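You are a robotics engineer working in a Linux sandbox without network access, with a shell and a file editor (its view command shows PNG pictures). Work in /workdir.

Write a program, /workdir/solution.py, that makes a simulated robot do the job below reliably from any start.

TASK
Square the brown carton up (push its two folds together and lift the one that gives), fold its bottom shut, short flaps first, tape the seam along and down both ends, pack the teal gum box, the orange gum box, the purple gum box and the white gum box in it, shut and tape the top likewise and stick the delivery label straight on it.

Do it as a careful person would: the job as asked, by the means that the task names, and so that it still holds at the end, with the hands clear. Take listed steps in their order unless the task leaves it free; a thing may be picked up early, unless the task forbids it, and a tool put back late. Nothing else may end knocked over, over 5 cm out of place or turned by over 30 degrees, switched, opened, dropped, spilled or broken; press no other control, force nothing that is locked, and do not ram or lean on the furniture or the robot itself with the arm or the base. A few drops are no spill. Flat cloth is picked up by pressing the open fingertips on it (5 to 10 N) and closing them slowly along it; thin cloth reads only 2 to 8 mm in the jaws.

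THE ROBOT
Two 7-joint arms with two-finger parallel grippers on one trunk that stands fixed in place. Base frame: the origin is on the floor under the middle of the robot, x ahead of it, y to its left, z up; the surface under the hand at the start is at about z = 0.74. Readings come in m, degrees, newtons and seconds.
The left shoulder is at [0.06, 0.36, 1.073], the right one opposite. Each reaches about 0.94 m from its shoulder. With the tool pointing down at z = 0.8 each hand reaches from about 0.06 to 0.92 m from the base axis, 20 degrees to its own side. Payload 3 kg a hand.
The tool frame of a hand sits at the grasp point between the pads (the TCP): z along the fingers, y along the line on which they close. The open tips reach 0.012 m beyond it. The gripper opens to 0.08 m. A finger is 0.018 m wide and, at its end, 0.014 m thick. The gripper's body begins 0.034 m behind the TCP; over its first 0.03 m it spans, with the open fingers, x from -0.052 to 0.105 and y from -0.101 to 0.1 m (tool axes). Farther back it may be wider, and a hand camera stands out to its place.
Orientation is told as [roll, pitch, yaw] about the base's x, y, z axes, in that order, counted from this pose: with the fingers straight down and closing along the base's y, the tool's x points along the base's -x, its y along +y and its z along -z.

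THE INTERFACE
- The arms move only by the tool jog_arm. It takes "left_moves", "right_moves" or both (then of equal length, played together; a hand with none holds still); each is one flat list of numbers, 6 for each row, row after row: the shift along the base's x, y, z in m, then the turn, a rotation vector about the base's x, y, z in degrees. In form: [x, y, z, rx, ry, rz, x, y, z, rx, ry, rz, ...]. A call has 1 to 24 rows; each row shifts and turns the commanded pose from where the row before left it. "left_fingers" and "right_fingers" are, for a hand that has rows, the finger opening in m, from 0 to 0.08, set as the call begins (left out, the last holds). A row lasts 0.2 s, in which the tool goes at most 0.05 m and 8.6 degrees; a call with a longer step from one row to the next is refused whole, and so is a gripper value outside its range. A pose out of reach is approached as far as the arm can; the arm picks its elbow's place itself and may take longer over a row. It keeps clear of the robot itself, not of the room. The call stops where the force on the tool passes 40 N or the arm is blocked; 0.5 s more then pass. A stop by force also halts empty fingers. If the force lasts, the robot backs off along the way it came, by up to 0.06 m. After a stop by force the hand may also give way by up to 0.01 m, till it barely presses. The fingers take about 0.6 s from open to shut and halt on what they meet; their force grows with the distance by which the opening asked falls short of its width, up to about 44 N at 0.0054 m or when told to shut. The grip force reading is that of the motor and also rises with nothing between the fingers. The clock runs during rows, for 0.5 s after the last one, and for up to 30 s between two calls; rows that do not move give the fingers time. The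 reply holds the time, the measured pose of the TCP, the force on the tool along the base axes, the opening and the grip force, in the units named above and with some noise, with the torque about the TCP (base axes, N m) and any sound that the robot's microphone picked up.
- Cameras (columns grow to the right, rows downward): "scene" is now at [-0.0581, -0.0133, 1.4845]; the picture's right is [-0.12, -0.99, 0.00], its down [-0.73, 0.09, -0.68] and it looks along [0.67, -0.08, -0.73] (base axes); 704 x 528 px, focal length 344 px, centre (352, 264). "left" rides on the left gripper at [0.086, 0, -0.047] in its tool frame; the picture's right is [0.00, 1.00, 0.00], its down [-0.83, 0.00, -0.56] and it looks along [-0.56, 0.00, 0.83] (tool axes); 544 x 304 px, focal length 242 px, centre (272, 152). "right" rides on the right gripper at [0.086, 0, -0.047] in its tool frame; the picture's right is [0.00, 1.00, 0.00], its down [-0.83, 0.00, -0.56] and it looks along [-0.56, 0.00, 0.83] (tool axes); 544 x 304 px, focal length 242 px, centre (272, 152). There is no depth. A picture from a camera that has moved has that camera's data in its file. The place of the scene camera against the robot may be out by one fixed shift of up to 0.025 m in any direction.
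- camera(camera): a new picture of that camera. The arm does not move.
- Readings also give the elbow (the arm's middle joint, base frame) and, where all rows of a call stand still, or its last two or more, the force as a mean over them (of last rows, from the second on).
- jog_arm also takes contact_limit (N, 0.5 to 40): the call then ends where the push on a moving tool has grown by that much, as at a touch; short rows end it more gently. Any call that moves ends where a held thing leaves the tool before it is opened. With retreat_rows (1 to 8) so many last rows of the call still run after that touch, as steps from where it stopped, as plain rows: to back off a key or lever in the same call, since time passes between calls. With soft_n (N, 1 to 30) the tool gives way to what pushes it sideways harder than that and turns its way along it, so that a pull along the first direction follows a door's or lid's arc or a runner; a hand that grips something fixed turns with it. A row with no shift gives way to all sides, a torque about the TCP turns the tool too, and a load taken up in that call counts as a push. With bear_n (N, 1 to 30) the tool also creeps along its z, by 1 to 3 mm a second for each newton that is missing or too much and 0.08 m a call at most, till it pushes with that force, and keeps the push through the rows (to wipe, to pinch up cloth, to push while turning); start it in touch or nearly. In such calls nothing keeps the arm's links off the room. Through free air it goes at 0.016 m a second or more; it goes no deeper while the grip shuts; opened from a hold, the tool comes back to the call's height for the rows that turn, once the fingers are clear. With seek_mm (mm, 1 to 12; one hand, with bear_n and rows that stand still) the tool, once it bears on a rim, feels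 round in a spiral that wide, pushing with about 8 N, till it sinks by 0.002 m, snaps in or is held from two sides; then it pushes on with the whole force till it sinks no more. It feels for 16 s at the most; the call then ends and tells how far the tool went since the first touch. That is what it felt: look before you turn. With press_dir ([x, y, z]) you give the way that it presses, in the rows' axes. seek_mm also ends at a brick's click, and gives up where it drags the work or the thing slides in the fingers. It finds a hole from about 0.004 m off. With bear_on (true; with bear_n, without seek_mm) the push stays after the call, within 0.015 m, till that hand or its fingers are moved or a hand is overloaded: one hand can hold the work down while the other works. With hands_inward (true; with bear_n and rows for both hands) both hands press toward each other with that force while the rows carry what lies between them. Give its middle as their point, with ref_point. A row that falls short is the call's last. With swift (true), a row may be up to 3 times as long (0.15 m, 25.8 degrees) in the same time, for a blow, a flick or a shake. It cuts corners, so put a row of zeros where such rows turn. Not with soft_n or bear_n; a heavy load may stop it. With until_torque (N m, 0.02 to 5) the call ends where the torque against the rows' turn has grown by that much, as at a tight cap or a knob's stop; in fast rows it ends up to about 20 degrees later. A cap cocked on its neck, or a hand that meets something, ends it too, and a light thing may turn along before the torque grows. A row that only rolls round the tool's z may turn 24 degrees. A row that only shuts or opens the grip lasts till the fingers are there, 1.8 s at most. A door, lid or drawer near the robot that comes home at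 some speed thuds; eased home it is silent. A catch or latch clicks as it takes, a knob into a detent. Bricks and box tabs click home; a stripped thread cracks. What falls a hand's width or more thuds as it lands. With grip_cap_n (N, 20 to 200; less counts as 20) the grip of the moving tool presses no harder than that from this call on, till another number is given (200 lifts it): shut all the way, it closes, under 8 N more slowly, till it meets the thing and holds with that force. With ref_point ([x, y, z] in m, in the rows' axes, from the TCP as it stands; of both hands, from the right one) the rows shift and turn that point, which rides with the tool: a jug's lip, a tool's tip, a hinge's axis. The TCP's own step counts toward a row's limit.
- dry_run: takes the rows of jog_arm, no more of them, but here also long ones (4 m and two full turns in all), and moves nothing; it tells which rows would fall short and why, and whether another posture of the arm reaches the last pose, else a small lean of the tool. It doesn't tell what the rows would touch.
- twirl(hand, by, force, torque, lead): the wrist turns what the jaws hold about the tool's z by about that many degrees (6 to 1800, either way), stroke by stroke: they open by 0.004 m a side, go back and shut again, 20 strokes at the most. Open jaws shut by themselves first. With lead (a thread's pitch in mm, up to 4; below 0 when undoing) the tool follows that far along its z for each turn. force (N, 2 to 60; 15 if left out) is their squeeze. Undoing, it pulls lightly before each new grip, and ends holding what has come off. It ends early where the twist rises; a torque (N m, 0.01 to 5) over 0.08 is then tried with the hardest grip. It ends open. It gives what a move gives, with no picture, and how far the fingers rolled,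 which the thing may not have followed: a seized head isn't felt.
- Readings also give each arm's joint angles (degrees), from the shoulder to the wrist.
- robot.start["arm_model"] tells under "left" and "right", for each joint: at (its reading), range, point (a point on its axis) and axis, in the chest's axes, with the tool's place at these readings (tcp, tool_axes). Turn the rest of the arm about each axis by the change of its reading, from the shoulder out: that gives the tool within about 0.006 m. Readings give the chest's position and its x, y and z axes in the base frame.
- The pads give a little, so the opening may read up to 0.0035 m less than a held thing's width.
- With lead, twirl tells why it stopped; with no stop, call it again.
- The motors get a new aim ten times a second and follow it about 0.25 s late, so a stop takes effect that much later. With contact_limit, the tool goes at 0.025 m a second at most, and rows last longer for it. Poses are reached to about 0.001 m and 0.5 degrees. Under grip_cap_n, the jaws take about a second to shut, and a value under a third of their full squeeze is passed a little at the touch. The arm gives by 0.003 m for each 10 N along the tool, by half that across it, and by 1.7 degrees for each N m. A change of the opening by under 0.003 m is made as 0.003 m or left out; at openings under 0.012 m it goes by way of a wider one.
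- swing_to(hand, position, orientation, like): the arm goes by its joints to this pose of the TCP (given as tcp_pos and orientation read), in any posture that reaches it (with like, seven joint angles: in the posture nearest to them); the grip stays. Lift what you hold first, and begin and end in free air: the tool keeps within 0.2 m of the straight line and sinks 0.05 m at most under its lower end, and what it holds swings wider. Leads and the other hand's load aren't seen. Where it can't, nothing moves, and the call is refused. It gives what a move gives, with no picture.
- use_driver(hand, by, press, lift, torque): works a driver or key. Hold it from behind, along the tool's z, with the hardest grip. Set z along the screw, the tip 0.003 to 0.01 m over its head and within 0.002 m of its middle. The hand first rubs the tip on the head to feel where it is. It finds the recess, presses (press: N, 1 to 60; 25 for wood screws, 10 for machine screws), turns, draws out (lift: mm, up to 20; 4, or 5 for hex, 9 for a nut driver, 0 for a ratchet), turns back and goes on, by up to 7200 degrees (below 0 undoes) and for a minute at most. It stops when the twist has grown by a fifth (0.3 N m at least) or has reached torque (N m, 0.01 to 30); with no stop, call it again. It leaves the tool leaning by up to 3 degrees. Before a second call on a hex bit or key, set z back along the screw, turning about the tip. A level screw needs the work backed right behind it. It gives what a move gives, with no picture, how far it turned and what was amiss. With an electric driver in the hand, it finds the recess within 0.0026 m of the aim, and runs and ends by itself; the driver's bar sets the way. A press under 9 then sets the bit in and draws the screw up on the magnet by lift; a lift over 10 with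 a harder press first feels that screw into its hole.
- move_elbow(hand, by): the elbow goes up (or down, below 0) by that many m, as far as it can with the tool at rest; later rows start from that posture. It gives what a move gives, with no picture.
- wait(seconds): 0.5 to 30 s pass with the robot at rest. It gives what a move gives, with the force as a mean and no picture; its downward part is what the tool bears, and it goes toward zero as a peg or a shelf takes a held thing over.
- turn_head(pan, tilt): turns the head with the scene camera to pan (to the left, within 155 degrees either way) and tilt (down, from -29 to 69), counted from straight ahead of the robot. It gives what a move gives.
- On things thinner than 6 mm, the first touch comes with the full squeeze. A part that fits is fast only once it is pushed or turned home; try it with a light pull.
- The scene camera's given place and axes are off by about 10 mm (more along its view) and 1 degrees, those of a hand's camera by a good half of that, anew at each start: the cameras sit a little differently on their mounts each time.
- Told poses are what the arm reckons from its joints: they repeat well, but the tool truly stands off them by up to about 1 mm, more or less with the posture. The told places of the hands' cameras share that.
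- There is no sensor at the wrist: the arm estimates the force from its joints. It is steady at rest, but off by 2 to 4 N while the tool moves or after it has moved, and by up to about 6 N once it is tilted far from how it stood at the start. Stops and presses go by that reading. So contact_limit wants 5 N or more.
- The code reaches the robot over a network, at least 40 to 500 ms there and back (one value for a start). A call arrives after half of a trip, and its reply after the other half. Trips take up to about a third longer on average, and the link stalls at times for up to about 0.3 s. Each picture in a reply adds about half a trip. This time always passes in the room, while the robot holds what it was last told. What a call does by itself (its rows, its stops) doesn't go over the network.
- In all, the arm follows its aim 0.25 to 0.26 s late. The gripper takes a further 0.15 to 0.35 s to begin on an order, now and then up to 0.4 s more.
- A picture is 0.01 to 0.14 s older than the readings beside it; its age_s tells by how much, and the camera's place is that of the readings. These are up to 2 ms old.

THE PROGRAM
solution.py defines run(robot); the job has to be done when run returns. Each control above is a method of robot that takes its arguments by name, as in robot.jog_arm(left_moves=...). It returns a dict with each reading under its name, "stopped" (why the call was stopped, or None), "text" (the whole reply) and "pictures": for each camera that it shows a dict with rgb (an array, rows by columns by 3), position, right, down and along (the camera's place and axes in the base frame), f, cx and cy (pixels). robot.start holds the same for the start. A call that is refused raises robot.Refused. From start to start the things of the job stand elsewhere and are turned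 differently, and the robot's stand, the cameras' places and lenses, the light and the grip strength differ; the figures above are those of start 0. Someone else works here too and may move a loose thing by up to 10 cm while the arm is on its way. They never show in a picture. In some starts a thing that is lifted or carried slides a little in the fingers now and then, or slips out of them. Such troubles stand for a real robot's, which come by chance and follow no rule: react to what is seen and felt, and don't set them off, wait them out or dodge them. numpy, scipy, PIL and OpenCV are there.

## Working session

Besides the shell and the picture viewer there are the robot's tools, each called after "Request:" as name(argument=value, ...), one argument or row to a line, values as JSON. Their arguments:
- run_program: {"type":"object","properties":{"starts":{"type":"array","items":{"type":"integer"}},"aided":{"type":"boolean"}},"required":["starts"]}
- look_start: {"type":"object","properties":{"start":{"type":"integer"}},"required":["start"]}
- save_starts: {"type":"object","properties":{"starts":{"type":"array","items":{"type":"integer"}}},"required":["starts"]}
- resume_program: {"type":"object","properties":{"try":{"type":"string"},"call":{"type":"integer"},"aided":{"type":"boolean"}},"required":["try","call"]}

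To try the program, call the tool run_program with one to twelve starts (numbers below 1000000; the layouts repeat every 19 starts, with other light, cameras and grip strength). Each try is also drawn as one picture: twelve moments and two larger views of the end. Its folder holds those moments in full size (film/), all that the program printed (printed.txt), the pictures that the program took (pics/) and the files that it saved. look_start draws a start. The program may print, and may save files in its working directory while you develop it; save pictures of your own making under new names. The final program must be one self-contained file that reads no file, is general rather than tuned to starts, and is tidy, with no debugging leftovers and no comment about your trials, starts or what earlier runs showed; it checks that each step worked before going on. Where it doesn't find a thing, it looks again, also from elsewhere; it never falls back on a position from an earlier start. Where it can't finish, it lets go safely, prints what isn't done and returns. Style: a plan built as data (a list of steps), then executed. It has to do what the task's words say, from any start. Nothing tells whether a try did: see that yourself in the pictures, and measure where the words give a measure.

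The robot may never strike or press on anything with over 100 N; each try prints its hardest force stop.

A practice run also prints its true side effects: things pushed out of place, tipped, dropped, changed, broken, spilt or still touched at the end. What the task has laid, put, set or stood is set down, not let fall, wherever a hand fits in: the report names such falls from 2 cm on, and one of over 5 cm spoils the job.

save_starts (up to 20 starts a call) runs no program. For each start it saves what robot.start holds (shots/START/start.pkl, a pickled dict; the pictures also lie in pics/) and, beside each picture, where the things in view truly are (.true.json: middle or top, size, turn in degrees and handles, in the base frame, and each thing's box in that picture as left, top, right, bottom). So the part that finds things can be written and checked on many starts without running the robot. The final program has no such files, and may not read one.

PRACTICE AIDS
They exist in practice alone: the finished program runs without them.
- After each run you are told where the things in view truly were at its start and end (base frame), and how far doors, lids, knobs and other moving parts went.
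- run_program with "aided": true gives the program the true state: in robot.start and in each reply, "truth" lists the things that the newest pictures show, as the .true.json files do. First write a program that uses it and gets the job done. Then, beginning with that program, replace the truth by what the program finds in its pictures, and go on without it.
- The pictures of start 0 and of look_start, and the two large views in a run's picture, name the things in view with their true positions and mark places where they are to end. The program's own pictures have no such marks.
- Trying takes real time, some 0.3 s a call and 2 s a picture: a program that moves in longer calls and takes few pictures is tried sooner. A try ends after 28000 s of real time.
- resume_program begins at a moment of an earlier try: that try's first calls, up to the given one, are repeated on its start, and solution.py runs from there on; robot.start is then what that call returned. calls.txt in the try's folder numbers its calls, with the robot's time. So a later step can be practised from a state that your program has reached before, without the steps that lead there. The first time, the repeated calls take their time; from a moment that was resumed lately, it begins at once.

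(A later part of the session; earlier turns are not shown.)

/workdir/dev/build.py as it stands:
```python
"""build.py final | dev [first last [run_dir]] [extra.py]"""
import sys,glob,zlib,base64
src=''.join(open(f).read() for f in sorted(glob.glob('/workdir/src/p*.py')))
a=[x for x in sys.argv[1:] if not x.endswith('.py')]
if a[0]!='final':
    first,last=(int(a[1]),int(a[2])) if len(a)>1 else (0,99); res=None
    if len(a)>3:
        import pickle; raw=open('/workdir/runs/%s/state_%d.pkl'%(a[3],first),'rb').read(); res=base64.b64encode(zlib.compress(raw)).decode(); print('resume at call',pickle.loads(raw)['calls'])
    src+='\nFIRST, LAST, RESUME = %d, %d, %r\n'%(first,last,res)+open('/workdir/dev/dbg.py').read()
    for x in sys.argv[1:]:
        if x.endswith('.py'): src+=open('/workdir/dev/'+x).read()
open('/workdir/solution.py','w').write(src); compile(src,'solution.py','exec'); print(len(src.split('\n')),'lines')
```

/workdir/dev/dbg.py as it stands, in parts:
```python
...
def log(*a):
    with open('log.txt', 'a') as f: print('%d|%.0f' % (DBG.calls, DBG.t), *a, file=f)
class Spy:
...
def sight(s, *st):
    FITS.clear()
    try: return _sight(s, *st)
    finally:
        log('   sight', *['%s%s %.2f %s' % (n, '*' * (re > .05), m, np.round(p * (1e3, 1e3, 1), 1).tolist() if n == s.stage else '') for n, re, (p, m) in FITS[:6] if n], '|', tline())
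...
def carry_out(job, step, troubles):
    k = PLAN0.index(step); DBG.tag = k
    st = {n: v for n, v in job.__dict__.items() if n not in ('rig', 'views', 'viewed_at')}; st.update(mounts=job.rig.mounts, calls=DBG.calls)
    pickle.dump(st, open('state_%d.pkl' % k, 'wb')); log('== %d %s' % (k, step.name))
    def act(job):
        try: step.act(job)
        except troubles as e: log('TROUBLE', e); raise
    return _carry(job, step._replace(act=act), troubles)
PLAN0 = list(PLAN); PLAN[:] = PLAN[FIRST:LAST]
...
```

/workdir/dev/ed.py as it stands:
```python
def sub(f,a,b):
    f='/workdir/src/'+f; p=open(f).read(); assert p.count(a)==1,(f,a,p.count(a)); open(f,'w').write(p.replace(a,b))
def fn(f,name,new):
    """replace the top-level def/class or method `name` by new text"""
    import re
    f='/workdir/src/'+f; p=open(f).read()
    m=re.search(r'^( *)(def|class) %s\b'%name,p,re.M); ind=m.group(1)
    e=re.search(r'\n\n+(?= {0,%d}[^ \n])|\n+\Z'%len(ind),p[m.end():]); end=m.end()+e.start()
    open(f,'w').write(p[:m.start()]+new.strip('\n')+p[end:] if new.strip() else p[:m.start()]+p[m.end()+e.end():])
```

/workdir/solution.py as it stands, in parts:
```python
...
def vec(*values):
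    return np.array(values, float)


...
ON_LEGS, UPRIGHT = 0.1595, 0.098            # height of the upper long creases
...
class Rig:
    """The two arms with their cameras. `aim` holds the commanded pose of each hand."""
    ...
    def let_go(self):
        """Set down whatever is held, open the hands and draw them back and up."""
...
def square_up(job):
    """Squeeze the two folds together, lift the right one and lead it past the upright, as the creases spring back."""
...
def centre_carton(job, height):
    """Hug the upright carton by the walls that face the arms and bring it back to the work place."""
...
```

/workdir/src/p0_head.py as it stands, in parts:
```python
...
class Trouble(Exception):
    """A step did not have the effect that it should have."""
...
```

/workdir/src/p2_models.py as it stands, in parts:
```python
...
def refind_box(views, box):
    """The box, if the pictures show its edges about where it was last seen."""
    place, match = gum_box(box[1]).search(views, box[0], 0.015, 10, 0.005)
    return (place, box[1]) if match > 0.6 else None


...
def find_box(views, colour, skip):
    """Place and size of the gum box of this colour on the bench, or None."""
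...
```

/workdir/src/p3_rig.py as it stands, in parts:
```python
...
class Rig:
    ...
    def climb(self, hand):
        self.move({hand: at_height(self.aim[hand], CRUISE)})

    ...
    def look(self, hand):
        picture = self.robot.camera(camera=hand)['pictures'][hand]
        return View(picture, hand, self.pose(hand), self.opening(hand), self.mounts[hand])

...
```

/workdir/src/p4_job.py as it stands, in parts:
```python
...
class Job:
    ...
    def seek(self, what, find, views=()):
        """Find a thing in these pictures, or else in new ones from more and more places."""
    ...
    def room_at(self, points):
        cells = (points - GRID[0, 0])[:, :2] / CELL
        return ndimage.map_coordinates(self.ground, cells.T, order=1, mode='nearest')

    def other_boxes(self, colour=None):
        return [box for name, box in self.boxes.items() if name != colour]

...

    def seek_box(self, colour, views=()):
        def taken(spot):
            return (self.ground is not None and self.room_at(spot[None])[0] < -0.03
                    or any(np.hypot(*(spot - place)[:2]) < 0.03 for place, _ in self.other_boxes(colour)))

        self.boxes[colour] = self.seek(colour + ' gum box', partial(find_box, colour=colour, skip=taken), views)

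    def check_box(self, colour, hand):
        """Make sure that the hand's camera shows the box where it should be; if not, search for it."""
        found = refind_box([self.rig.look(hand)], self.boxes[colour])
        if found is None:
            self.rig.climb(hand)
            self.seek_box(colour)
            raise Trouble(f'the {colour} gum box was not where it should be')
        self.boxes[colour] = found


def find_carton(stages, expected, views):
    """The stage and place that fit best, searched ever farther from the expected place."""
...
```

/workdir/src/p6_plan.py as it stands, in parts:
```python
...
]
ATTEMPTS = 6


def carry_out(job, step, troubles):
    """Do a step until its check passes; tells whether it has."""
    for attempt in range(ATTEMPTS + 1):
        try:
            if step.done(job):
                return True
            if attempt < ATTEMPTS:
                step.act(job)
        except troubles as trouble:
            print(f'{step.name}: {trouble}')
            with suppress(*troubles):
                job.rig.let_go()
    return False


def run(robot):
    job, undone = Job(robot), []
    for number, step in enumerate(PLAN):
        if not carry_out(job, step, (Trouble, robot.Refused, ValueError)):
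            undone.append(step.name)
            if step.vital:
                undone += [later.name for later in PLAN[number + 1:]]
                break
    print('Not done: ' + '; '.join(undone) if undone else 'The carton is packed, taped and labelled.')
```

```bash
cd /workdir/dev; cat > e_tmp.py <<'E'
from ed import *
fn('p4_job.py','seek_box','''
    def seek_box(self, colour, views=(), close_ups=()):
        def taken(spot):
            return (self.ground is not None and self.room_at(spot[None])[0] < -0.03
                    or any(np.hypot(*(spot - place)[:2]) < 0.03 for place, _ in self.other_boxes(colour)))

        self.boxes[colour] = self.seek(colour + ' gum box',
                                       lambda views: find_box([*views, *close_ups], colour, taken), views)
''')
fn('p4_job.py','check_box','''
    def check_box(self, colour, hand):
        """Make sure that the hand's camera shows the box where it should be; if not, search for it."""
        close_ups = [self.rig.look(hand)]
        found = refind_box(close_ups, self.boxes[colour])
        if found is None:
            self.rig.climb(hand)
            self.seek_box(colour, close_ups=close_ups)
            raise Trouble(f'the {colour} gum box was not where it should be')
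        self.boxes[colour] = found
''')
sub('p2_models.py',"return (place, box[1]) if match > 0.6 else None","return (place, box[1]) if match > 0.55 else None")
sub('p6_plan.py',"ATTEMPTS = 6","ATTEMPTS = 8")
E
python3 e_tmp.py; cd ../runs; grep -B2 -A1 -H "passed its" 060_*/log.txt | cut -c1-220; for r in 36 43; do c=$(grep "passed its" 060_start$r/log.txt | head -1| cut -d'|' -f1); grep -A3 -B3 "^$c " 060_start$r/trace.txt | cut -c1-190; done
```

```text
060_start36/log.txt-397|827 == 19 tape the top
060_start36/log.txt-397|827    sight sealed 0.49  top shut 0.60 [526.9, 3.9, 5.0] | C[0.519, 0.067, 0.79] y5.0 t90 bbf=90 btf=50 bw=93 fbf=90 ftf=48 lbf=90 ltf=88 lw=87 rbf=90 rtf=88 rw=87
060_start36/log.txt:443|922   stop: stopped in row 8 (right hand): the force on the tool passed its limit at 46 N (the reading
060_start36/log.txt-458|956    moved teal gum box [17.  5.  0.] -> [0.506, 0.004, 0.765] 94.0 0
--
060_start43/log.txt-483|1111    sight sealed 0.51 [519.1, -96.6, 5.6] | C[0.511, -0.031, 0.79] y5.0 t90 bbf=90 btf=90 bw=93 fbf=90 ftf=90 lbf=90 ltf=90 lw=87 rbf=90 rtf=90 rw=87
060_start43/log.txt-485|1116    seek label [875, 167, 8] err [-0.3 -1.6  0.2] tilt 0  
060_start43/log.txt:491|1133   stop: stopped in row 3 (left hand): the force on the tool passed its limit at 40 N (the readings
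060_start43/log.txt-536|1220    sight sealed 0.52 [518.8, -96.6, 5.5] | C[0.511, -0.031, 0.79] y5.0 t90 bbf=90 btf=90 bw=93 fbf=90 ftf=90 lbf=90 ltf=90 lw=87 rbf=90 rtf=90 rw=87
440 917 jog | l [602, 10, 852] F[-3, 3, 17] T[-0.0, -0.1, 0.1] w58.3 g0 j6=42 | r [310, -14, 976] F[-10, -4, 7] T[0.0, 0.0, 0.4] w21.9 g29 j6=83
441 918 jog | l [603, 10, 852] F[-2, 2, 16] T[-0.1, -0.1, 0.1] w58.3 g0 j6=42 | r [310, -14, 976] F[-13, -6, 12] T[-0.0, -0.1, 0.1] w21.9 g29 j6=82
442 920 jog | l [603, 10, 852] F[0, 2, 16] T[-0.0, -0.1, 0.1] w58.3 g0 j6=42 | r [312, -14, 977] F[-15, -7, 13] T[-0.1, 0.1, 0.4] w21.9 g29 j6=83
443 922 jog | l [608, 11, 852] F[2, 1, 2] T[-0.2, 0.0, 0.2] w58.3 g0 j6=42 | r [311, -12, 947] F[0, -2, -8] T[-0.1, 0.2, 0.2] w21.9 g29 j6=82
444 924 jog | l [608, 11, 852] F[9, 3, 18] T[0.1, 0.1, 0.1] w58.3 g0 j6=42 | r [318, -14, 932] F[-3, -1, -6] T[0.0, 0.6, 0.6] w21.9 g30 j6=81
445 926 jog | l [608, 11, 852] F[8, 3, 18] T[0.1, 0.1, 0.1] w58.3 g0 j6=42 | r [356, -11, 956] F[-2, -1, -6] T[-0.3, 0.1, 0.2] w21.9 g29 j6=80
446 929 jog | l [607, 11, 852] F[8, 3, 18] T[0.1, 0.1, 0.1] w58.3 g0 j6=42 | r [330, -13, 953] F[2, -2, -7] T[0.0, 0.0, 0.6] w21.9 g29 j6=81
488 1126 jog | l [774, 154, 962] F[0, -1, 2] T[0.2, 0.0, 0.1] w20.6 g0 j6=41 | r [420, -519, 1100] F[1, 0, 0] T[0.2, 0.0, -0.1] w79.8 g0 j6=66
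489 1129 jog | l [794, 154, 821] F[0, 0, 3] T[0.0, 0.1, 0.2] w20.6 g0 j6=43 | r [420, -520, 1100] F[1, -1, 0] T[0.1, 0.1, -0.0] w79.8 g0 j6=66
490 1132 jog | l [833, 160, 821] F[0, 0, 2] T[0.0, 0.1, 0.1] w20.6 g0 j6=39 | r [420, -519, 1100] F[1, -1, -1] T[0.2, 0.0, -0.0] w79.8 g0 j6=66
491 1133 jog | l [838, 161, 833] F[-1, -2, 4] T[0.2, 0.2, 0.1] w0.2 g40 j6=39 | r [420, -520, 1100] F[1, -1, 0] T[0.1, 0.1, -0.1] w79.8 g0 j6=66
492 1136 jog | l [838, 161, 833] F[-4, -3, 10] T[0.4, 0.2, 0.5] w0.2 g40 j6=39 | r [420, -520, 1100] F[1, -1, -1] T[0.1, 0.1, -0.1] w79.8 g0 j6=66
493 1141 jog | l [750, 149, 873] F[0, -1, 3] T[0.3, 0.1, 0.3] w0.2 g40 j6=44 | r [420, -520, 1100] F[2, 0, 0] T[0.0, 0.2, -0.1] w79.8 g0 j6=66
494 1143 jog | l [750, 150, 994] F[0, -2, 4] T[0.1, 0.2, 0.2] w0.2 g41 j6=40 | r [420, -520, 1100] F[1, 0, -1] T[0.1, 0.0, -0.0] w79.8 g0 j6=66
```

```bash
cd /workdir/runs; for d in 060_* 056_*; do [ -f $d/trace.txt ] && awk -v d=$d '/^[0-9]+ [0-9]+ jog \| l [^|]* w0\.[0-9] g[0-9]+ j6=[0-9]+ \| r \[42[01], -5(19|20)/ && /l \[[0-9]+, -?[0-9]+, 83[0-9]\]/ {print d, prev; print d, $0; exit} {prev=$0}' $d/trace.txt | sed 's/| r.*//' ; grep "seek label" $d/log.txt | tail -1 | grep -v "^13|" | sed 's/.*err/   err/'; done | paste - - - | sed -E 's/T\[[^]]*\]//g; s/jog \| l//g; s/0[56][06]_start//g' | cut -c1-200
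```

```text
21 542 1122  [701, -1, 822] F[0, 1, 1]  w19.9 g0 j6=54 	21 543 1125  [706, -2, 833] F[-5, 2, 6]  w0.4 g21 j6=53 	   err [1.1 0.9 0.3] tilt 0  
   err [-1.7 -1.6 -0.3] tilt 0  	   err [-0.8  0.8 -0.4] tilt 0  	38 580 1307  [721, 114, 823] F[1, 0, 5]  w20.0 g0 j6=38 
38 581 1310  [726, 113, 834] F[-2, -1, 11]  w0.3 g24 j6=38 	   err [-0.9 -0.5 -0.1] tilt 0  	39 481 1092  [838, 171, 822] F[-3, 1, 2]  w19.6 g0 j6=38 
39 482 1095  [844, 170, 834] F[-6, -1, 6]  w0.3 g42 j6=38 	   err [-0.8  0.   0. ] tilt 0  	40 459 1010  [700, -3, 822] F[-1, -2, -2]  w20.2 g0 j6=55 
40 460 1012  [705, -3, 834] F[-9, 2, 6]  w0.2 g38 j6=54 	   err [ 0.7 -0.1  0.5] tilt 0  	41 469 1130  [721, 185, 822] F[-1, 0, 1]  w19.9 g0 j6=47 
41 470 1133  [726, 185, 834] F[-7, 1, 8]  w0.5 g20 j6=47 	   err [-1.2 -0.4  0.4] tilt 0  	42 451 968  [756, 152, 822] F[-2, -4, 1]  w20.0 g0 j6=37 
42 452 970  [761, 152, 832] F[-9, -2, 5]  w0.3 g25 j6=36 	   err [-1.6  0.2 -0.3] tilt 0  	43 490 1132  [833, 160, 821] F[0, 0, 2]  w20.6 g0 j6=39 
43 491 1133  [838, 161, 833] F[-1, -2, 4]  w0.2 g40 j6=39 	   err [-0.3 -1.6  0.2] tilt 0  	45 434 959  [835, -4, 822] F[0, 1, -2]  w19.8 g0 j6=40 
45 435 961  [840, -5, 833] F[-7, 1, 4]  w0.3 g21 j6=40 	   err [-1.1  0.2  0. ] tilt 0  	46 435 897  [625, 168, 822] F[-3, 0, 2]  w20.0 g0 j6=55 
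46 436 899  [629, 169, 833] F[-7, 2, 9]  w0.4 g44 j6=54 	   err [-2.  -0.1  0.2] tilt 0  	17 426 905  [755, 122, 822] F[0, -1, 0]  w19.7 g0 j6=28 
17 427 908  [760, 120, 834] F[-5, 1, 6]  w0.3 g27 j6=27 	   err [-1.6  0.5 -0.5] tilt 0  	22 429 971  [722, 186, 822] F[-1, 0, 0]  w19.8 g0 j6=47 
22 430 974  [726, 185, 833] F[-6, 0, 5]  w0.4 g33 j6=47 	   err [-1.3 -0.2  0.3] tilt 0  	   err [-0.2  0.3 -0.3] tilt 0  
24 422 938  [832, 161, 822] F[1, -1, -2]  w19.8 g0 j6=39 	24 423 941  [837, 162, 834] F[-4, 1, 1]  w0.5 g27 j6=39 	   err [-2.7 -0.6  0.5] tilt 0  
25 429 1028  [771, 110, 822] F[-3, 2, -2]  w19.9 g0 j6=42 	25 430 1031  [778, 110, 832] F[-1, 0, 1]  w0.3 g43 j6=41 	   err [-1.6 -0.4  0.1] tilt 0  
   err [-2.7 -1.6 -0.1] tilt 0  	28 449 1023  [854, 140, 822] F[2, 2, 0]  w19.8 g0 j6=56 	28 450 1026  [859, 142, 832] F[-2, 1, 3]  w0.4 g25 j6=57 
   err [ 0.3 -0.7  0.8] tilt 0  	30 440 1021  [816, 84, 821] F[0, 1, 0]  w20.1 g0 j6=32 	30 441 1024  [822, 83, 832] F[-3, 3, 4]  w0.4 g22 j6=31 
   err [-1.9  1.   0.2] tilt 0  	34 482 1054  [716, 85, 822] F[0, 0, -1]  w20.5 g0 j6=44 	34 483 1057  [722, 85, 832] F[-1, 1, 4]  w0.4 g40 j6=43 
   err [-0.3 -0.4 -0.2] tilt 0  	35 715 1590  [728, 43, 822] F[0, 1, 1]  w20.0 g0 j6=45 	35 716 1592  [735, 43, 832] F[-1, 0, 4]  w0.5 g27 j6=44 
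   err [-1.6 -0.8 -0.3] tilt 0  	   err [-0.9 -0.5 -0.5] tilt 0  	
```

```bash
cd /workdir/dev; cat > e_tmp.py <<'E'
from ed import *
fn('p6_plan.py','carry_out','''
def carry_out(job, step):
    """Do a step until its check passes, letting go safely after any mishap; tells whether it has passed."""
    for attempt in range(ATTEMPTS + 1):
        try:
            if step.done(job):
                return True
            if attempt < ATTEMPTS:
                step.act(job)
        except Exception as mishap:
            print(f'{step.name}: {mishap}')
            with suppress(Trouble, job.rig.robot.Refused):
                job.rig.let_go()
    return False
''')
sub('p6_plan.py',"if not carry_out(job, step, (Trouble, robot.Refused, ValueError)):","if not carry_out(job, step):")
p=open('dbg.py').read()
p=p.replace("def carry_out(job, step, troubles):","def carry_out(job, step):").replace("except troubles as e: log('TROUBLE', e); raise","except Exception as e: log('TROUBLE', e, '' if isinstance(e, Trouble) else traceback.format_exc()); raise").replace("step._replace(act=act), troubles)","step._replace(act=act))")
open('dbg.py','w').write(p)
E
python3 e_tmp.py; cat > x12.py <<'E'

# disturbances: abort the squaring, displace the carton before each taping
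_carry2 = carry_out
def carry_out(job, step):
    k = PLAN0.index(step); rig = job.rig
    odd = job.gun_home is not None and job.gun_home[1] < -0.5
    if k == 3:
        _sup = Rig.support; Rig.support = lambda s, h: 0
        job.sight('flat')
        try: square_up(job)
        except Trouble as e: log('INJECT', e); rig.let_go()
        Rig.support = _sup
    if k in (8, 19):
        job.sight(job.stage); h = ON_LEGS if k == 8 else UPRIGHT
        w = job.work; job.work = vec(0.49, 0.04 if odd else -0.05, 30 if odd else -20)
        try: centre_carton(job, h)
        except Trouble as e: log('INJECT TROUBLE', e); rig.let_go()
        job.work = w; log('INJECT displaced')
    return _carry2(job, step)
E
python3 build.py dev 0 20 x12.py; cd ..; awk 'length>120{print FILENAME": "FNR}' src/*.py; python3 -m pyflakes solution.py 2>&1 | head
```

```text
1870 lines
src/p4_job.py: 299
src/p5_steps.py: 40
src/p5_steps.py: 44
src/p6_plan.py: 22
python3.13: No module named pyflakes
```

Request:
run_program(
  starts=[44,42,41],
  aided=true,
)

```text
start 44: the program ran to its end; ended at 1072 s after 487 calls; force stops 0; side effects: none; picture: runs/061_start44/film.png
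truly, at the start (base frame, m): brown carton middle [0.704, -0.144, 0.742], turned -103.0 degrees; teal gum box middle [0.708, 0.083, 0.758], turned 81.0 degrees; brown carton inside top [0.663, -0.135, 0.806], turned -103.0 degrees; orange gum box middle [0.496, 0.069, 0.758], turned -84.0 degrees; purple gum box middle [0.712, 0.01, 0.758], turned -98.0 degrees; white gum box middle [0.639, 0.164, 0.758], turned -178.0 degrees; delivery label middle [0.814, 0.112, 0.815], turned -88.0 degrees; brown carton back bottom flap middle [0.597, -0.247, 0.75], turned to 0.0 degrees (shut 90.0, open 0.0); brown carton front bottom flap middle [0.626, -0.126, 0.742], turned to 0.0 degrees (shut 90.0, open 0.0); brown carton back wall middle [0.675, -0.266, 0.75], turned to 178.0 degrees (shut 90.0, open 0.0); brown carton left bottom flap middle [0.637, -0.095, 0.748], turned to 0.0 degrees (shut 90.0, open 0.0); white lead middle [0.641, 0.28, 0.743]; brown carton left wall middle [0.711, -0.113, 0.748], turned to 2.0 degrees (shut 90.0, open 0.0); brown carton back top flap middle [0.753, -0.284, 0.75], turned to 0.0 degrees (shut 90.0, open 0.0); brown carton front top flap middle [0.782, -0.163, 0.742], turned to 0.0 degrees (shut 90.0, open 0.0); brown carton left top flap middle [0.785, -0.13, 0.748], turned to 0.0 degrees (shut 90.0, open 0.0)
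truly, at the end (base frame, m): brown carton middle [0.523, 0.065, 0.79], turned 4.0 degrees; delivery label middle [0.814, 0.112, 0.815], turned -88.0 degrees; brown carton left top flap middle [0.466, -0.003, 0.834], turned to 89.9 degrees (shut 90.0, open 0.0); brown carton left wall middle [0.435, -0.007, 0.79], turned to 86.9 degrees (shut 90.0, open 0.0); brown carton back top flap middle [0.537, -0.031, 0.838], turned to 90.3 degrees (shut 90.0, open 0.0); brown carton right top flap middle [0.596, 0.004, 0.834], turned to 89.9 degrees (shut 90.0, open 0.0); brown carton front top flap middle [0.526, 0.033, 0.838], turned to 90.3 degrees (shut 90.0, open 0.0); brown carton back wall middle [0.54, -0.063, 0.79], turned to 93.1 degrees (shut 90.0, open 0.0); brown carton right wall middle [0.628, 0.008, 0.79], turned to 86.9 degrees (shut 90.0, open 0.0); label feeder middle [0.857, 0.113, 0.777], turned -88.0 degrees; white plug middle [0.759, 0.232, 0.746], turned -90.0 degrees; white lead middle [0.641, 0.28, 0.743]; white plug middle [0.759, 0.328, 0.746], turned -90.0 degrees
truly, parts that move: brown carton back bottom flap turns from 90 (shut) to 0 (open) degrees: 0 at the start, 0 to 90.4 on the way, 90 at the end; brown carton front bottom flap turns from 90 (shut) to 0 (open) degrees: 0 at the start, -1.3 to 90.4 on the way, 90 at the end; brown carton back wall turns from 90 (shut) to 0 (open) degrees: 178 at the start, 45 to 178 on the way, 93.1 at the end; brown carton left bottom flap turns from 90 (shut) to 0 (open) degrees: 0 at the start, 0 to 149.1 on the way, 89.6 at the end; brown carton left wall turns from 90 (shut) to 0 (open) degrees: 2 at the start, 2 to 135 on the way, 86.9 at the end; brown carton back top flap turns from 90 (shut)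 to 0 (open) degrees: 0 at the start, -96.4 to 90.4 on the way, 90.3 at the end; brown carton front top flap turns from 90 (shut) to 0 (open) degrees: 0 at the start, -97.7 to 90.4 on the way, 90.3 at the end; brown carton left top flap turns from 90 (shut) to 0 (open) degrees: 0 at the start, 0 to 96.6 on the way, 89.9 at the end
set the gum boxes aside: the fingers met something on the way down
set the gum boxes aside: the orange gum box was not where it should be
The carton is packed, taped and labelled.

start 42: the program ran to its end; ended at 1050 s after 487 calls; force stops 0; side effects: none; picture: runs/061_start42/film.png
truly, at the start (base frame, m): brown carton middle [0.622, -0.095, 0.742], turned -106.0 degrees; teal gum box middle [0.517, 0.109, 0.758], turned 154.0 degrees; brown carton inside top [0.581, -0.084, 0.806], turned -106.0 degrees; orange gum box middle [0.675, 0.205, 0.758], turned -84.0 degrees; purple gum box middle [0.789, 0.27, 0.758], turned -179.0 degrees; white gum box middle [0.729, 0.065, 0.758], turned -96.0 degrees; delivery label middle [0.799, 0.151, 0.815], turned -91.0 degrees; white lead middle [0.641, 0.38, 0.743]; brown carton left wall middle [0.631, -0.064, 0.748], turned to 2.0 degrees (shut 90.0, open 0.0); brown carton left bottom flap middle [0.558, -0.043, 0.748], turned to 0.0 degrees (shut 90.0, open 0.0); brown carton back wall middle [0.587, -0.215, 0.75], turned to 178.0 degrees (shut 90.0, open 0.0); brown carton front bottom flap middle [0.545, -0.073, 0.742], turned to 0.0 degrees (shut 90.0, open 0.0); brown carton back bottom flap middle [0.51, -0.193, 0.75], turned to 0.0 degrees (shut 90.0, open 0.0); brown carton left top flap middle [0.704, -0.085, 0.748], turned to 0.0 degrees (shut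 90.0, open 0.0); brown carton front top flap middle [0.699, -0.118, 0.742], turned to 0.0 degrees (shut 90.0, open 0.0); brown carton back top flap middle [0.664, -0.238, 0.75], turned to 0.0 degrees (shut 90.0, open 0.0)
truly, at the end (base frame, m): brown carton middle [0.523, 0.064, 0.79], turned 5.0 degrees; delivery label middle [0.799, 0.151, 0.815], turned -91.0 degrees; brown carton left top flap middle [0.467, -0.004, 0.834], turned to 90.0 degrees (shut 90.0, open 0.0); brown carton left wall middle [0.435, -0.008, 0.79], turned to 87.0 degrees (shut 90.0, open 0.0); brown carton back top flap middle [0.538, -0.032, 0.838], turned to 90.3 degrees (shut 90.0, open 0.0); brown carton right top flap middle [0.597, 0.004, 0.834], turned to 90.0 degrees (shut 90.0, open 0.0); brown carton front top flap middle [0.526, 0.032, 0.838], turned to 90.3 degrees (shut 90.0, open 0.0); brown carton back wall middle [0.541, -0.064, 0.79], turned to 93.0 degrees (shut 90.0, open 0.0); brown carton right wall middle [0.628, 0.008, 0.79], turned to 87.0 degrees (shut 90.0, open 0.0); label feeder middle [0.842, 0.15, 0.777], turned -91.0 degrees; white plug middle [0.759, 0.332, 0.746], turned -90.0 degrees; carton leaflet middle [0.972, -0.196, 0.873], turned -90.0 degrees
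truly, parts that move: brown carton left wall turns from 90 (shut) to 0 (open) degrees: 2 at the start, 2 to 135 on the way, 87 at the end; brown carton left bottom flap turns from 90 (shut) to 0 (open) degrees: 0 at the start, 0 to 151.6 on the way, 89.7 at the end; brown carton back wall turns from 90 (shut) to 0 (open) degrees: 178 at the start, 45 to 178 on the way, 93 at the end; brown carton front bottom flap turns from 90 (shut) to 0 (open) degrees: 0 at the start, -1.2 to 90.4 on the way, 90 at the end; brown carton back bottom flap turns from 90 (shut) to 0 (open) degrees: 0 at the start, 0 to 90.4 on the way, 90 at the end; brown carton left top flap turns from 90 (shut) to 0 (open) degrees: 0 at the start, 0 to 98.7 on the way, 90 at the end; brown carton front top flap turns from 90 (shut) to 0 (open) degrees: 0 at the start, -97.9 to 90.4 on the way, 90.3 at the end; brown carton back top flap turns from 90 (shut) to 0 (open) degrees: 0 at the start, -97.3 to 90.4 on the way, 90.3 at the end
The carton is packed, taped and labelled.

start 41: the program ran to its end; ended at 689 s after 242 calls; force stops 4, the hardest at 59 N; side effects: none; picture: runs/061_start41/film.png
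truly, at the start (base frame, m): brown carton middle [0.653, -0.061, 0.742], turned -76.0 degrees; teal gum box middle [0.477, 0.094, 0.758], turned 33.0 degrees; brown carton inside top [0.612, -0.071, 0.806], turned -76.0 degrees; orange gum box middle [0.573, 0.171, 0.758], turned 32.0 degrees; purple gum box middle [0.684, 0.135, 0.758], turned -26.0 degrees; white gum box middle [0.645, 0.266, 0.758], turned 107.0 degrees; delivery label middle [0.763, 0.193, 0.815], turned -80.0 degrees; brown carton left bottom flap middle [0.571, -0.048, 0.748], turned to 0.0 degrees (shut 90.0, open 0.0); brown carton front bottom flap middle [0.576, -0.081, 0.742], turned to 0.0 degrees (shut 90.0, open 0.0); brown carton back bottom flap middle [0.607, -0.202, 0.75], turned to 0.0 degrees (shut 90.0, open 0.0); white lead middle [0.591, 0.38, 0.743]; brown carton left wall middle [0.645, -0.029, 0.748], turned to 2.0 degrees (shut 90.0, open 0.0); brown carton back wall middle [0.684, -0.182, 0.75], turned to 178.0 degrees (shut 90.0, open 0.0); brown carton left top flap middle [0.719, -0.01, 0.748], turned to 0.0 degrees (shut 90.0, open 0.0); brown carton front top flap middle [0.731, -0.041, 0.742], turned to 0.0 degrees (shut 90.0, open 0.0); white plug middle [0.709, 0.332, 0.746], turned -90.0 degrees
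truly, at the end (base frame, m): brown carton middle [0.475, -0.006, 0.742], turned -89.0 degrees; teal gum box middle [0.46, 0.49, 0.758], turned -1.0 degrees; brown carton inside top [0.433, -0.007, 0.806], turned -89.0 degrees; orange gum box middle [0.46, 0.59, 0.758], turned 0.0 degrees; purple gum box middle [0.382, 0.251, 0.758], turned -170.0 degrees; white gum box middle [0.46, 0.3, 0.758], turned 1.0 degrees; delivery label middle [0.763, 0.193, 0.815], turned -80.0 degrees; brown carton back bottom flap middle [0.396, -0.106, 0.822], turned to 0.0 degrees (shut 90.0, open 0.0); brown carton back wall middle [0.476, -0.105, 0.822], turned to 142.5 degrees (shut 90.0, open 0.0); brown carton back top flap middle [0.556, -0.104, 0.822], turned to 0.0 degrees (shut 90.0, open 0.0); brown carton right bottom flap middle [0.401, -0.153, 0.78], turned to -0.0 degrees (shut 90.0, open 0.0); brown carton right wall middle [0.477, -0.152, 0.78], turned to 37.5 degrees (shut 90.0, open 0.0); brown carton left bottom flap middle [0.398, 0.039, 0.783], turned to 0.0 degrees (shut 90.0, open 0.0); brown carton left wall middle [0.474, 0.041, 0.783], turned to 37.5 degrees (shut 90.0, open 0.0); brown carton right top flap middle [0.553, -0.15, 0.78], turned to -0.0 degrees (shut 90.0, open 0.0); brown carton left top flap middle [0.55, 0.042, 0.783], turned to 0.0 degrees (shut 90.0, open 0.0)
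truly, parts that move: brown carton left bottom flap turns from 90 (shut) to 0 (open) degrees: 0 at the start, 0 to 0 on the way, 0 at the end; brown carton front bottom flap turns from 90 (shut) to 0 (open) degrees: 0 at the start, 0 to 0.1 on the way, 0.1 at the end; brown carton back bottom flap turns from 90 (shut) to 0 (open) degrees: 0 at the start, 0 to 0 on the way, 0 at the end; brown carton left wall turns from 90 (shut) to 0 (open) degrees: 2 at the start, 2 to 87.2 on the way, 37.5 at the end; brown carton back wall turns from 90 (shut) to 0 (open) degrees: 178 at the start, 92.8 to 178 on the way, 142.5 at the end; brown carton left top flap turns from 90 (shut) to 0 (open) degrees: 0 at the start, 0 to 0 on the way, 0 at the end; brown carton front top flap turns from 90 (shut) to 0 (open) degrees: 0 at the start, 0 to 0.1 on the way, 0.1 at the end; brown carton back top flap turns from 90 (shut) to 0 (open) degrees: 0 at the start, 0 to 0 on the way, 0 at the end
set the gum boxes aside: stopped in row 11 (left hand): the held thing left the tool; the commanded pose is now the measured one
set the gum boxes aside: the teal gum box was not where it should be
set the gum boxes aside: stopped in row 3 (left hand): the held thing left the tool; the commanded pose is now the measured one
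set the gum boxes aside: stopped in row 24 (left hand): the held thing left the tool; the commanded pose is now the measured one
set the gum boxes aside: the purple gum box was not where it should be
set the gum boxes aside: the teal gum box was not where it should be
set the gum boxes aside: stopped in row 4 (left hand): the held thing left the tool; the commanded pose is now the measured one
square the carton up: stopped in row 3 (left hand): the force on the tool passed its limit at 40 N (the readings are from after the stop); the commanded pose is now the measured one
square the carton up: stopped in row 3 (left hand): the force on the tool passed its limit at 59 N (the readings are from after the stop); the commanded pose is now the measured one
square the carton up: stopped in row 3 (left hand): the force on the tool passed its limit at 40 N (the readings are from after the stop); the commanded pose is now the measured one
square the carton up: stopped in row 3 (left hand): the force on the tool passed its limit at 40 N (the readings are from after the stop); the commanded pose is now the measured one
square the carton up: stopped in row 19 (left hand): the arm was blocked (arm near the other arm); the commanded pose is now the measured one
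square the carton up: stopped in row 19 (left hand): the arm was blocked (arm near the other arm); the commanded pose is now the measured one
square the carton up: stopped in row 19 (left hand): the arm was blocked (arm near the other arm); the commanded pose is now the measured one
square the carton up: stopped in row 19 (left hand): the arm was blocked (arm near the other arm); the commanded pose is now the measured one
Not done: square the carton up; stand it bottom up; fold the short bottom flaps; turn it lengthwise; fold the long bottom flaps; tape the bottom; put the tape gun back; tip it on end; tip it on its bottom; spread the long top flaps; pack the teal gum box; pack the orange gum box; pack the purple gum box; pack the white gum box; fold the short top flaps; fold the long top flaps; tape the top
```

```bash
cd /workdir/runs; cut -c1-210 061_start41/log.txt | grep -v "stop: stopped.*limit\|seek label" | sed -n '9,75p'; for r in 44 42; do echo; grep -A4 -E "INJECT" 061_start$r/log.txt | cut -c1-260 | head -24; done
```

```text
21|59   stop: stopped in row 11 (left hand): the held thing left the tool; the commanded pose is now the
21|59 TROUBLE stopped in row 11 (left hand): the held thing left the tool; the commanded pose is now the measured one 
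28|74    moved teal gum box [-13. 357.   0.] -> [0.464, 0.451, 0.758] 9.0 0
38|92    seek teal gum box [467, 434, 14] err [  3.  -17.1   4.8] tilt 0 SCAN (0.045, 0.036, 0.07)
38|92 TROUBLE the teal gum box was not where it should be 
45|107   stop: stopped in row 3 (left hand): the held thing left the tool; the commanded pose is now the 
45|107 TROUBLE stopped in row 3 (left hand): the held thing left the tool; the commanded pose is now the measured one 
85|202   stop: stopped in row 24 (left hand): the held thing left the tool; the commanded pose is now the
85|202 TROUBLE stopped in row 24 (left hand): the held thing left the tool; the commanded pose is now the measured one 
92|219    moved purple gum box [-302.  116.    0.] -> [0.382, 0.251, 0.758] -170.0 0
109|251    seek purple gum box [386, 251, -80] err [ 3.6 -0.2 -0. ] tilt 0 SCAN 
109|251 TROUBLE the purple gum box was not where it should be 
118|269    seek teal gum box [465, 451, -81] err [ 0.5 -0.2  0. ] tilt 0 SCAN 
118|269 TROUBLE the teal gum box was not where it should be 
126|285   stop: stopped in row 4 (left hand): the held thing left the tool; the commanded pose is now the 
126|285 TROUBLE stopped in row 4 (left hand): the held thing left the tool; the commanded pose is now the measured one 
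132|298    moved teal gum box [20.  9.  0.] -> [0.484, 0.46, 0.758] 3.0 0
142|318    moved teal gum box [-24.  30.   0.] -> [0.46, 0.49, 0.758] -1.0 0
143|321 == 2 draw the flat carton near
146|324    sight flat 0.49 [652.1, -60.0, -75.1] | C[0.653, -0.061, 0.742] y-76.0 t0 bw=178
161|358    sight flat 0.43 [474.9, -2.8, -89.2] | C[0.475, -0.003, 0.742] y-89.0 t0 bw=178
161|358    sight flat 0.43 [474.9, -2.8, -89.3] | C[0.475, -0.003, 0.742] y-89.0 t0 bw=178
169|381 INJECT the fold has slipped off the fingertips
174|394 == 3 square the carton up
175|394    moved white gum box [0. 9. 0.] -> [0.46, 0.3, 0.758] 1.0 0
176|394    sight square 0.11  flat 0.07  9 degrees open 0.17  16 degrees open 0.16  23 degrees open 0.18  30 degrees open 0.27  | C[0.475, -0.006, 0.742] y-89.0 t0 bw=142 lw=38 rw=38
180|440 TROUBLE stopped in row 3 (left hand): the force on the tool passed its limit at 40 N (the readings are from after the stop); the commanded pose is now the measured one 
181|442   ! left hand out of reach, approached as far as the arm can: row 2 (row 2: joint 1 at its end (1 is at the shoulder); short by 0.007 m and 0.0 degrees)
185|450    sight square 0.16  flat 0.11  9 degrees open 0.23  16 degrees open 0.19  23 degrees open 0.21  30 degrees open 0.26  | C[0.475, -0.006, 0.742] y-89.0 t0 bw=142 lw=38 rw=38
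189|496 TROUBLE stopped in row 3 (left hand): the force on the tool passed its limit at 59 N (the readings are from after the stop); the commanded pose is now the measured one 
190|498   ! left hand out of reach, approached as far as the arm can: row 2 (row 2: joint 1 at its end (1 is at the shoulder); short by 0.008 m and 0.0 degrees)
195|507    sight square 0.16  flat 0.11  9 degrees open 0.24  16 degrees open 0.19  23 degrees open 0.22  30 degrees open 0.24  | C[0.475, -0.006, 0.742] y-89.0 t0 bw=142 lw=38 rw=38
199|528 TROUBLE stopped in row 3 (left hand): the force on the tool passed its limit at 40 N (the readings are from after the stop); the commanded pose is now the measured one 
200|530   ! left hand out of reach, approached as far as the arm can: row 2 (row 2: joint 1 at its end (1 is at the shoulder); short by 0.008 m and 0.0 degrees)
204|538    sight square 0.15  flat 0.10  9 degrees open 0.23  16 degrees open 0.19  23 degrees open 0.22  30 degrees open 0.23  | C[0.475, -0.006, 0.742] y-89.0 t0 bw=142 lw=38 rw=38
208|584 TROUBLE stopped in row 3 (left hand): the force on the tool passed its limit at 40 N (the readings are from after the stop); the commanded pose is now the measured one 
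209|585   ! left hand out of reach, approached as far as the arm can: row 2 (row 2: joint 1 at its end (1 is at the shoulder); short by 0.008 m and 0.0 degrees)
214|595    sight square 0.16  flat 0.11  9 degrees open 0.24  16 degrees open 0.19  23 degrees open 0.22  30 degrees open 0.23  | C[0.475, -0.006, 0.742] y-89.0 t0 bw=142 lw=38 rw=38
215|608   stop: stopped in row 19 (left hand): the arm was blocked (arm near the other arm); the commanded
215|608 TROUBLE stopped in row 19 (left hand): the arm was blocked (arm near the other arm); the commanded pose is now the measured one 
217|610   stop: stopped in row 2 (left hand): the arm was blocked (arm near the other arm); the commanded 
221|618    sight square 0.11  flat 0.18  9 degrees open 0.21  16 degrees open 0.17  23 degrees open 0.21  30 degrees open 0.20  | C[0.475, -0.006, 0.742] y-89.0 t0 bw=142 lw=38 rw=38
222|631   stop: stopped in row 19 (left hand): the arm was blocked (arm near the other arm); the commanded
222|631 TROUBLE stopped in row 19 (left hand): the arm was blocked (arm near the other arm); the commanded pose is now the measured one 
223|632   ! left hand out of reach, approached as far as the arm can: row 3 (row 3: the arm would meet the other arm; short by 0.007 m and 0.0 degrees)
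224|634   ! left hand out of reach, approached as far as the arm can: row 1 (row 1: the arm would meet the other arm; short by 0.007 m and 0.0 degrees)
228|641    sight square 0.12  flat 0.17  9 degrees open 0.21  16 degrees open 0.16  23 degrees open 0.22  30 degrees open 0.17  | C[0.475, -0.006, 0.742] y-89.0 t0 bw=142 lw=38 rw=38
229|654   stop: stopped in row 19 (left hand): the arm was blocked (arm near the other arm); the commanded
229|654 TROUBLE stopped in row 19 (left hand): the arm was blocked (arm near the other arm); the commanded pose is now the measured one 
230|655   ! left hand out of reach, approached as far as the arm can: row 3 (row 3: the arm would meet the other arm; short by 0.007 m and 0.0 degrees)
231|656   ! left hand out of reach, approached as far as the arm can: row 1 (row 1: the arm would meet the other arm; short by 0.007 m and 0.0 degrees)
235|664    sight square 0.13  flat 0.16  9 degrees open 0.21  16 degrees open 0.16  23 degrees open 0.22  30 degrees open 0.17  | C[0.475, -0.006, 0.742] y-89.0 t0 bw=142 lw=38 rw=38
236|677   stop: stopped in row 19 (left hand): the arm was blocked (arm near the other arm); the commanded
236|677 TROUBLE stopped in row 19 (left hand): the arm was blocked (arm near the other arm); the commanded pose is now the measured one 
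238|680   stop: stopped in row 3 (left hand): the arm was blocked (arm near the other arm); the commanded 
242|688    sight square 0.10  flat 0.15  9 degrees open 0.21  16 degrees open 0.17  23 degrees open 0.22  30 degrees open 0.19  | C[0.475, -0.006, 0.742] y-89.0 t0 bw=142 lw=38 rw=38
242|688 END cpu 263
242|688     teal gum box {'centre': [0.46, 0.49, 0.758], 'yaw': -1.0, 'tilt': 0, 'foot_top_z': [0.74, 0.776]}
242|688     orange gum box {'centre': [0.46, 0.59, 0.758], 'yaw': 0.0, 'tilt': 0, 'foot_top_z': [0.74, 0.776]}
242|688     purple gum box {'centre': [0.382, 0.251, 0.758], 'yaw': -170.0, 'tilt': 0, 'foot_top_z': [0.74, 0.776]}
242|688     white gum box {'centre': [0.46, 0.3, 0.758], 'yaw': 1.0, 'tilt': 0, 'foot_top_z': [0.74, 0.776]}
242|688     delivery label {'centre': [0.763, 0.193, 0.815], 'yaw': -80.0, 'tilt': 0, 'foot_top_z': [0.815, 0.816]}
242|688     red tape gun {'centre': [0.619, -0.414, 0.769], 'yaw': 5.0, 'tilt': 0, 'foot_top_z': [0.74, 0.798], 'handles': [[0.527, -0.439, 0.769]]}
242|688     label feeder {'centre': [0.805, 0.201, 0.777], 'yaw': -80.0, 'tilt': 0, 'foot_top_z': [0.74, 0.815]}

114|238 INJECT the fold has slipped off the fingertips
119|249 == 3 square the carton up
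120|249    moved teal gum box [ 0. 10.  0.] -> [0.46, 0.301, 0.758] 2.0 0
121|249    sight square 0.13  flat 0.07  9 degrees open 0.21  16 degrees open 0.21  23 degrees open 0.23  30 degrees open 0.30  | C[0.48, -0.006, 0.742] y-90.0 t0 bw=143 lw=37 rw=37
139|302    sight square 0.45 [476.9, -7.2, -88.7] flat 0.11  9 degrees open 0.17  16 degrees open 0.15  23 degrees open 0.13  30 degrees open 0.13  | C[0.477, -0.01, 0.742] y-89.0 t0 bw=89 lw=91 rw=91
--
192|426 INJECT displaced
192|426 == 8 tape the bottom
192|426    sight bottom taped 0.53  bottom shut 0.61 [490.6, 40.4, 30.4] | C[0.461, 0.098, 0.851] y-150.0 t90 bbf=48 bw=93 fbf=50 lbf=89 lw=87 rbf=90 rw=87
203|447    sight bottom shut 0.59 [528.8, 0.1, 5.0] | C[0.528, 0.064, 0.851] y-175.0 t90 bbf=48 bw=93 fbf=50 lbf=89 lw=87 rbf=90 rw=87
261|577    moved red tape gun [4. 1. 0.] -> [0.662, -0.508, 0.769] -7.0 0
--
411|907 INJECT displaced
411|907 == 19 tape the top
411|907    sight sealed 0.45  top shut 0.57 [491.0, 39.7, 30.2] | C[0.456, 0.094, 0.79] y30.0 t90 bbf=90 btf=48 bw=93 fbf=90 ftf=49 lbf=90 ltf=88 lw=87 rbf=90 rtf=88 rw=87
421|928    moved teal gum box [ 34. -25.   0.] -> [0.494, -0.004, 0.765] -85.0 0
421|928    moved orange gum box [ 45. -57.   0.] -> [0.57, 0.003, 0.765] -84.0 0

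112|225 INJECT the fold has slipped off the fingertips
117|237 == 3 square the carton up
118|237    moved purple gum box [-1.  8.  0.] -> [0.459, 0.298, 0.758] -175.0 0
119|237    sight square 0.13  flat 0.07  9 degrees open 0.21  16 degrees open 0.20  23 degrees open 0.23  30 degrees open 0.34  | C[0.48, -0.007, 0.742] y-92.0 t0 bw=143 lw=37 rw=37
138|287    sight square 0.49 [479.8, -6.6, -91.7] flat 0.09  9 degrees open 0.18  16 degrees open 0.27  23 degrees open 0.14  30 degrees open 0.13  | C[0.48, -0.01, 0.742] y-92.0 t0 bw=89 lw=91 rw=91
--
191|409 INJECT displaced
191|409 == 8 tape the bottom
191|409    sight bottom taped 0.59  bottom shut 0.64 [489.5, -49.8, -20.6] | C[0.516, 0.009, 0.851] y160.0 t90 bbf=48 bw=93 fbf=48 lbf=91 lw=87 rbf=89 rw=87
202|430    sight bottom shut 0.61 [529.9, -0.0, 4.8] | C[0.529, 0.065, 0.851] y-175.0 t90 bbf=48 bw=93 fbf=48 lbf=91 lw=87 rbf=89 rw=87
263|565    moved red tape gun [ 6. -1.  0.] -> [0.701, -0.445, 0.769] 9.0 0
--
411|886 INJECT displaced
411|886 == 19 tape the top
411|886    sight sealed 0.54  top shut 0.63 [490.0, -49.6, -20.3] | C[0.51, 0.012, 0.79] y-20.0 t90 bbf=90 btf=49 bw=93 fbf=90 ftf=48 lbf=90 ltf=88 lw=87 rbf=90 rtf=88 rw=87
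422|910    moved teal gum box [39. 32.  0.] -> [0.493, -0.004, 0.765] 95.0 0
422|910    moved orange gum box [43. 67.  0.] -> [0.571, 0.002, 0.765] -85.0 0
```

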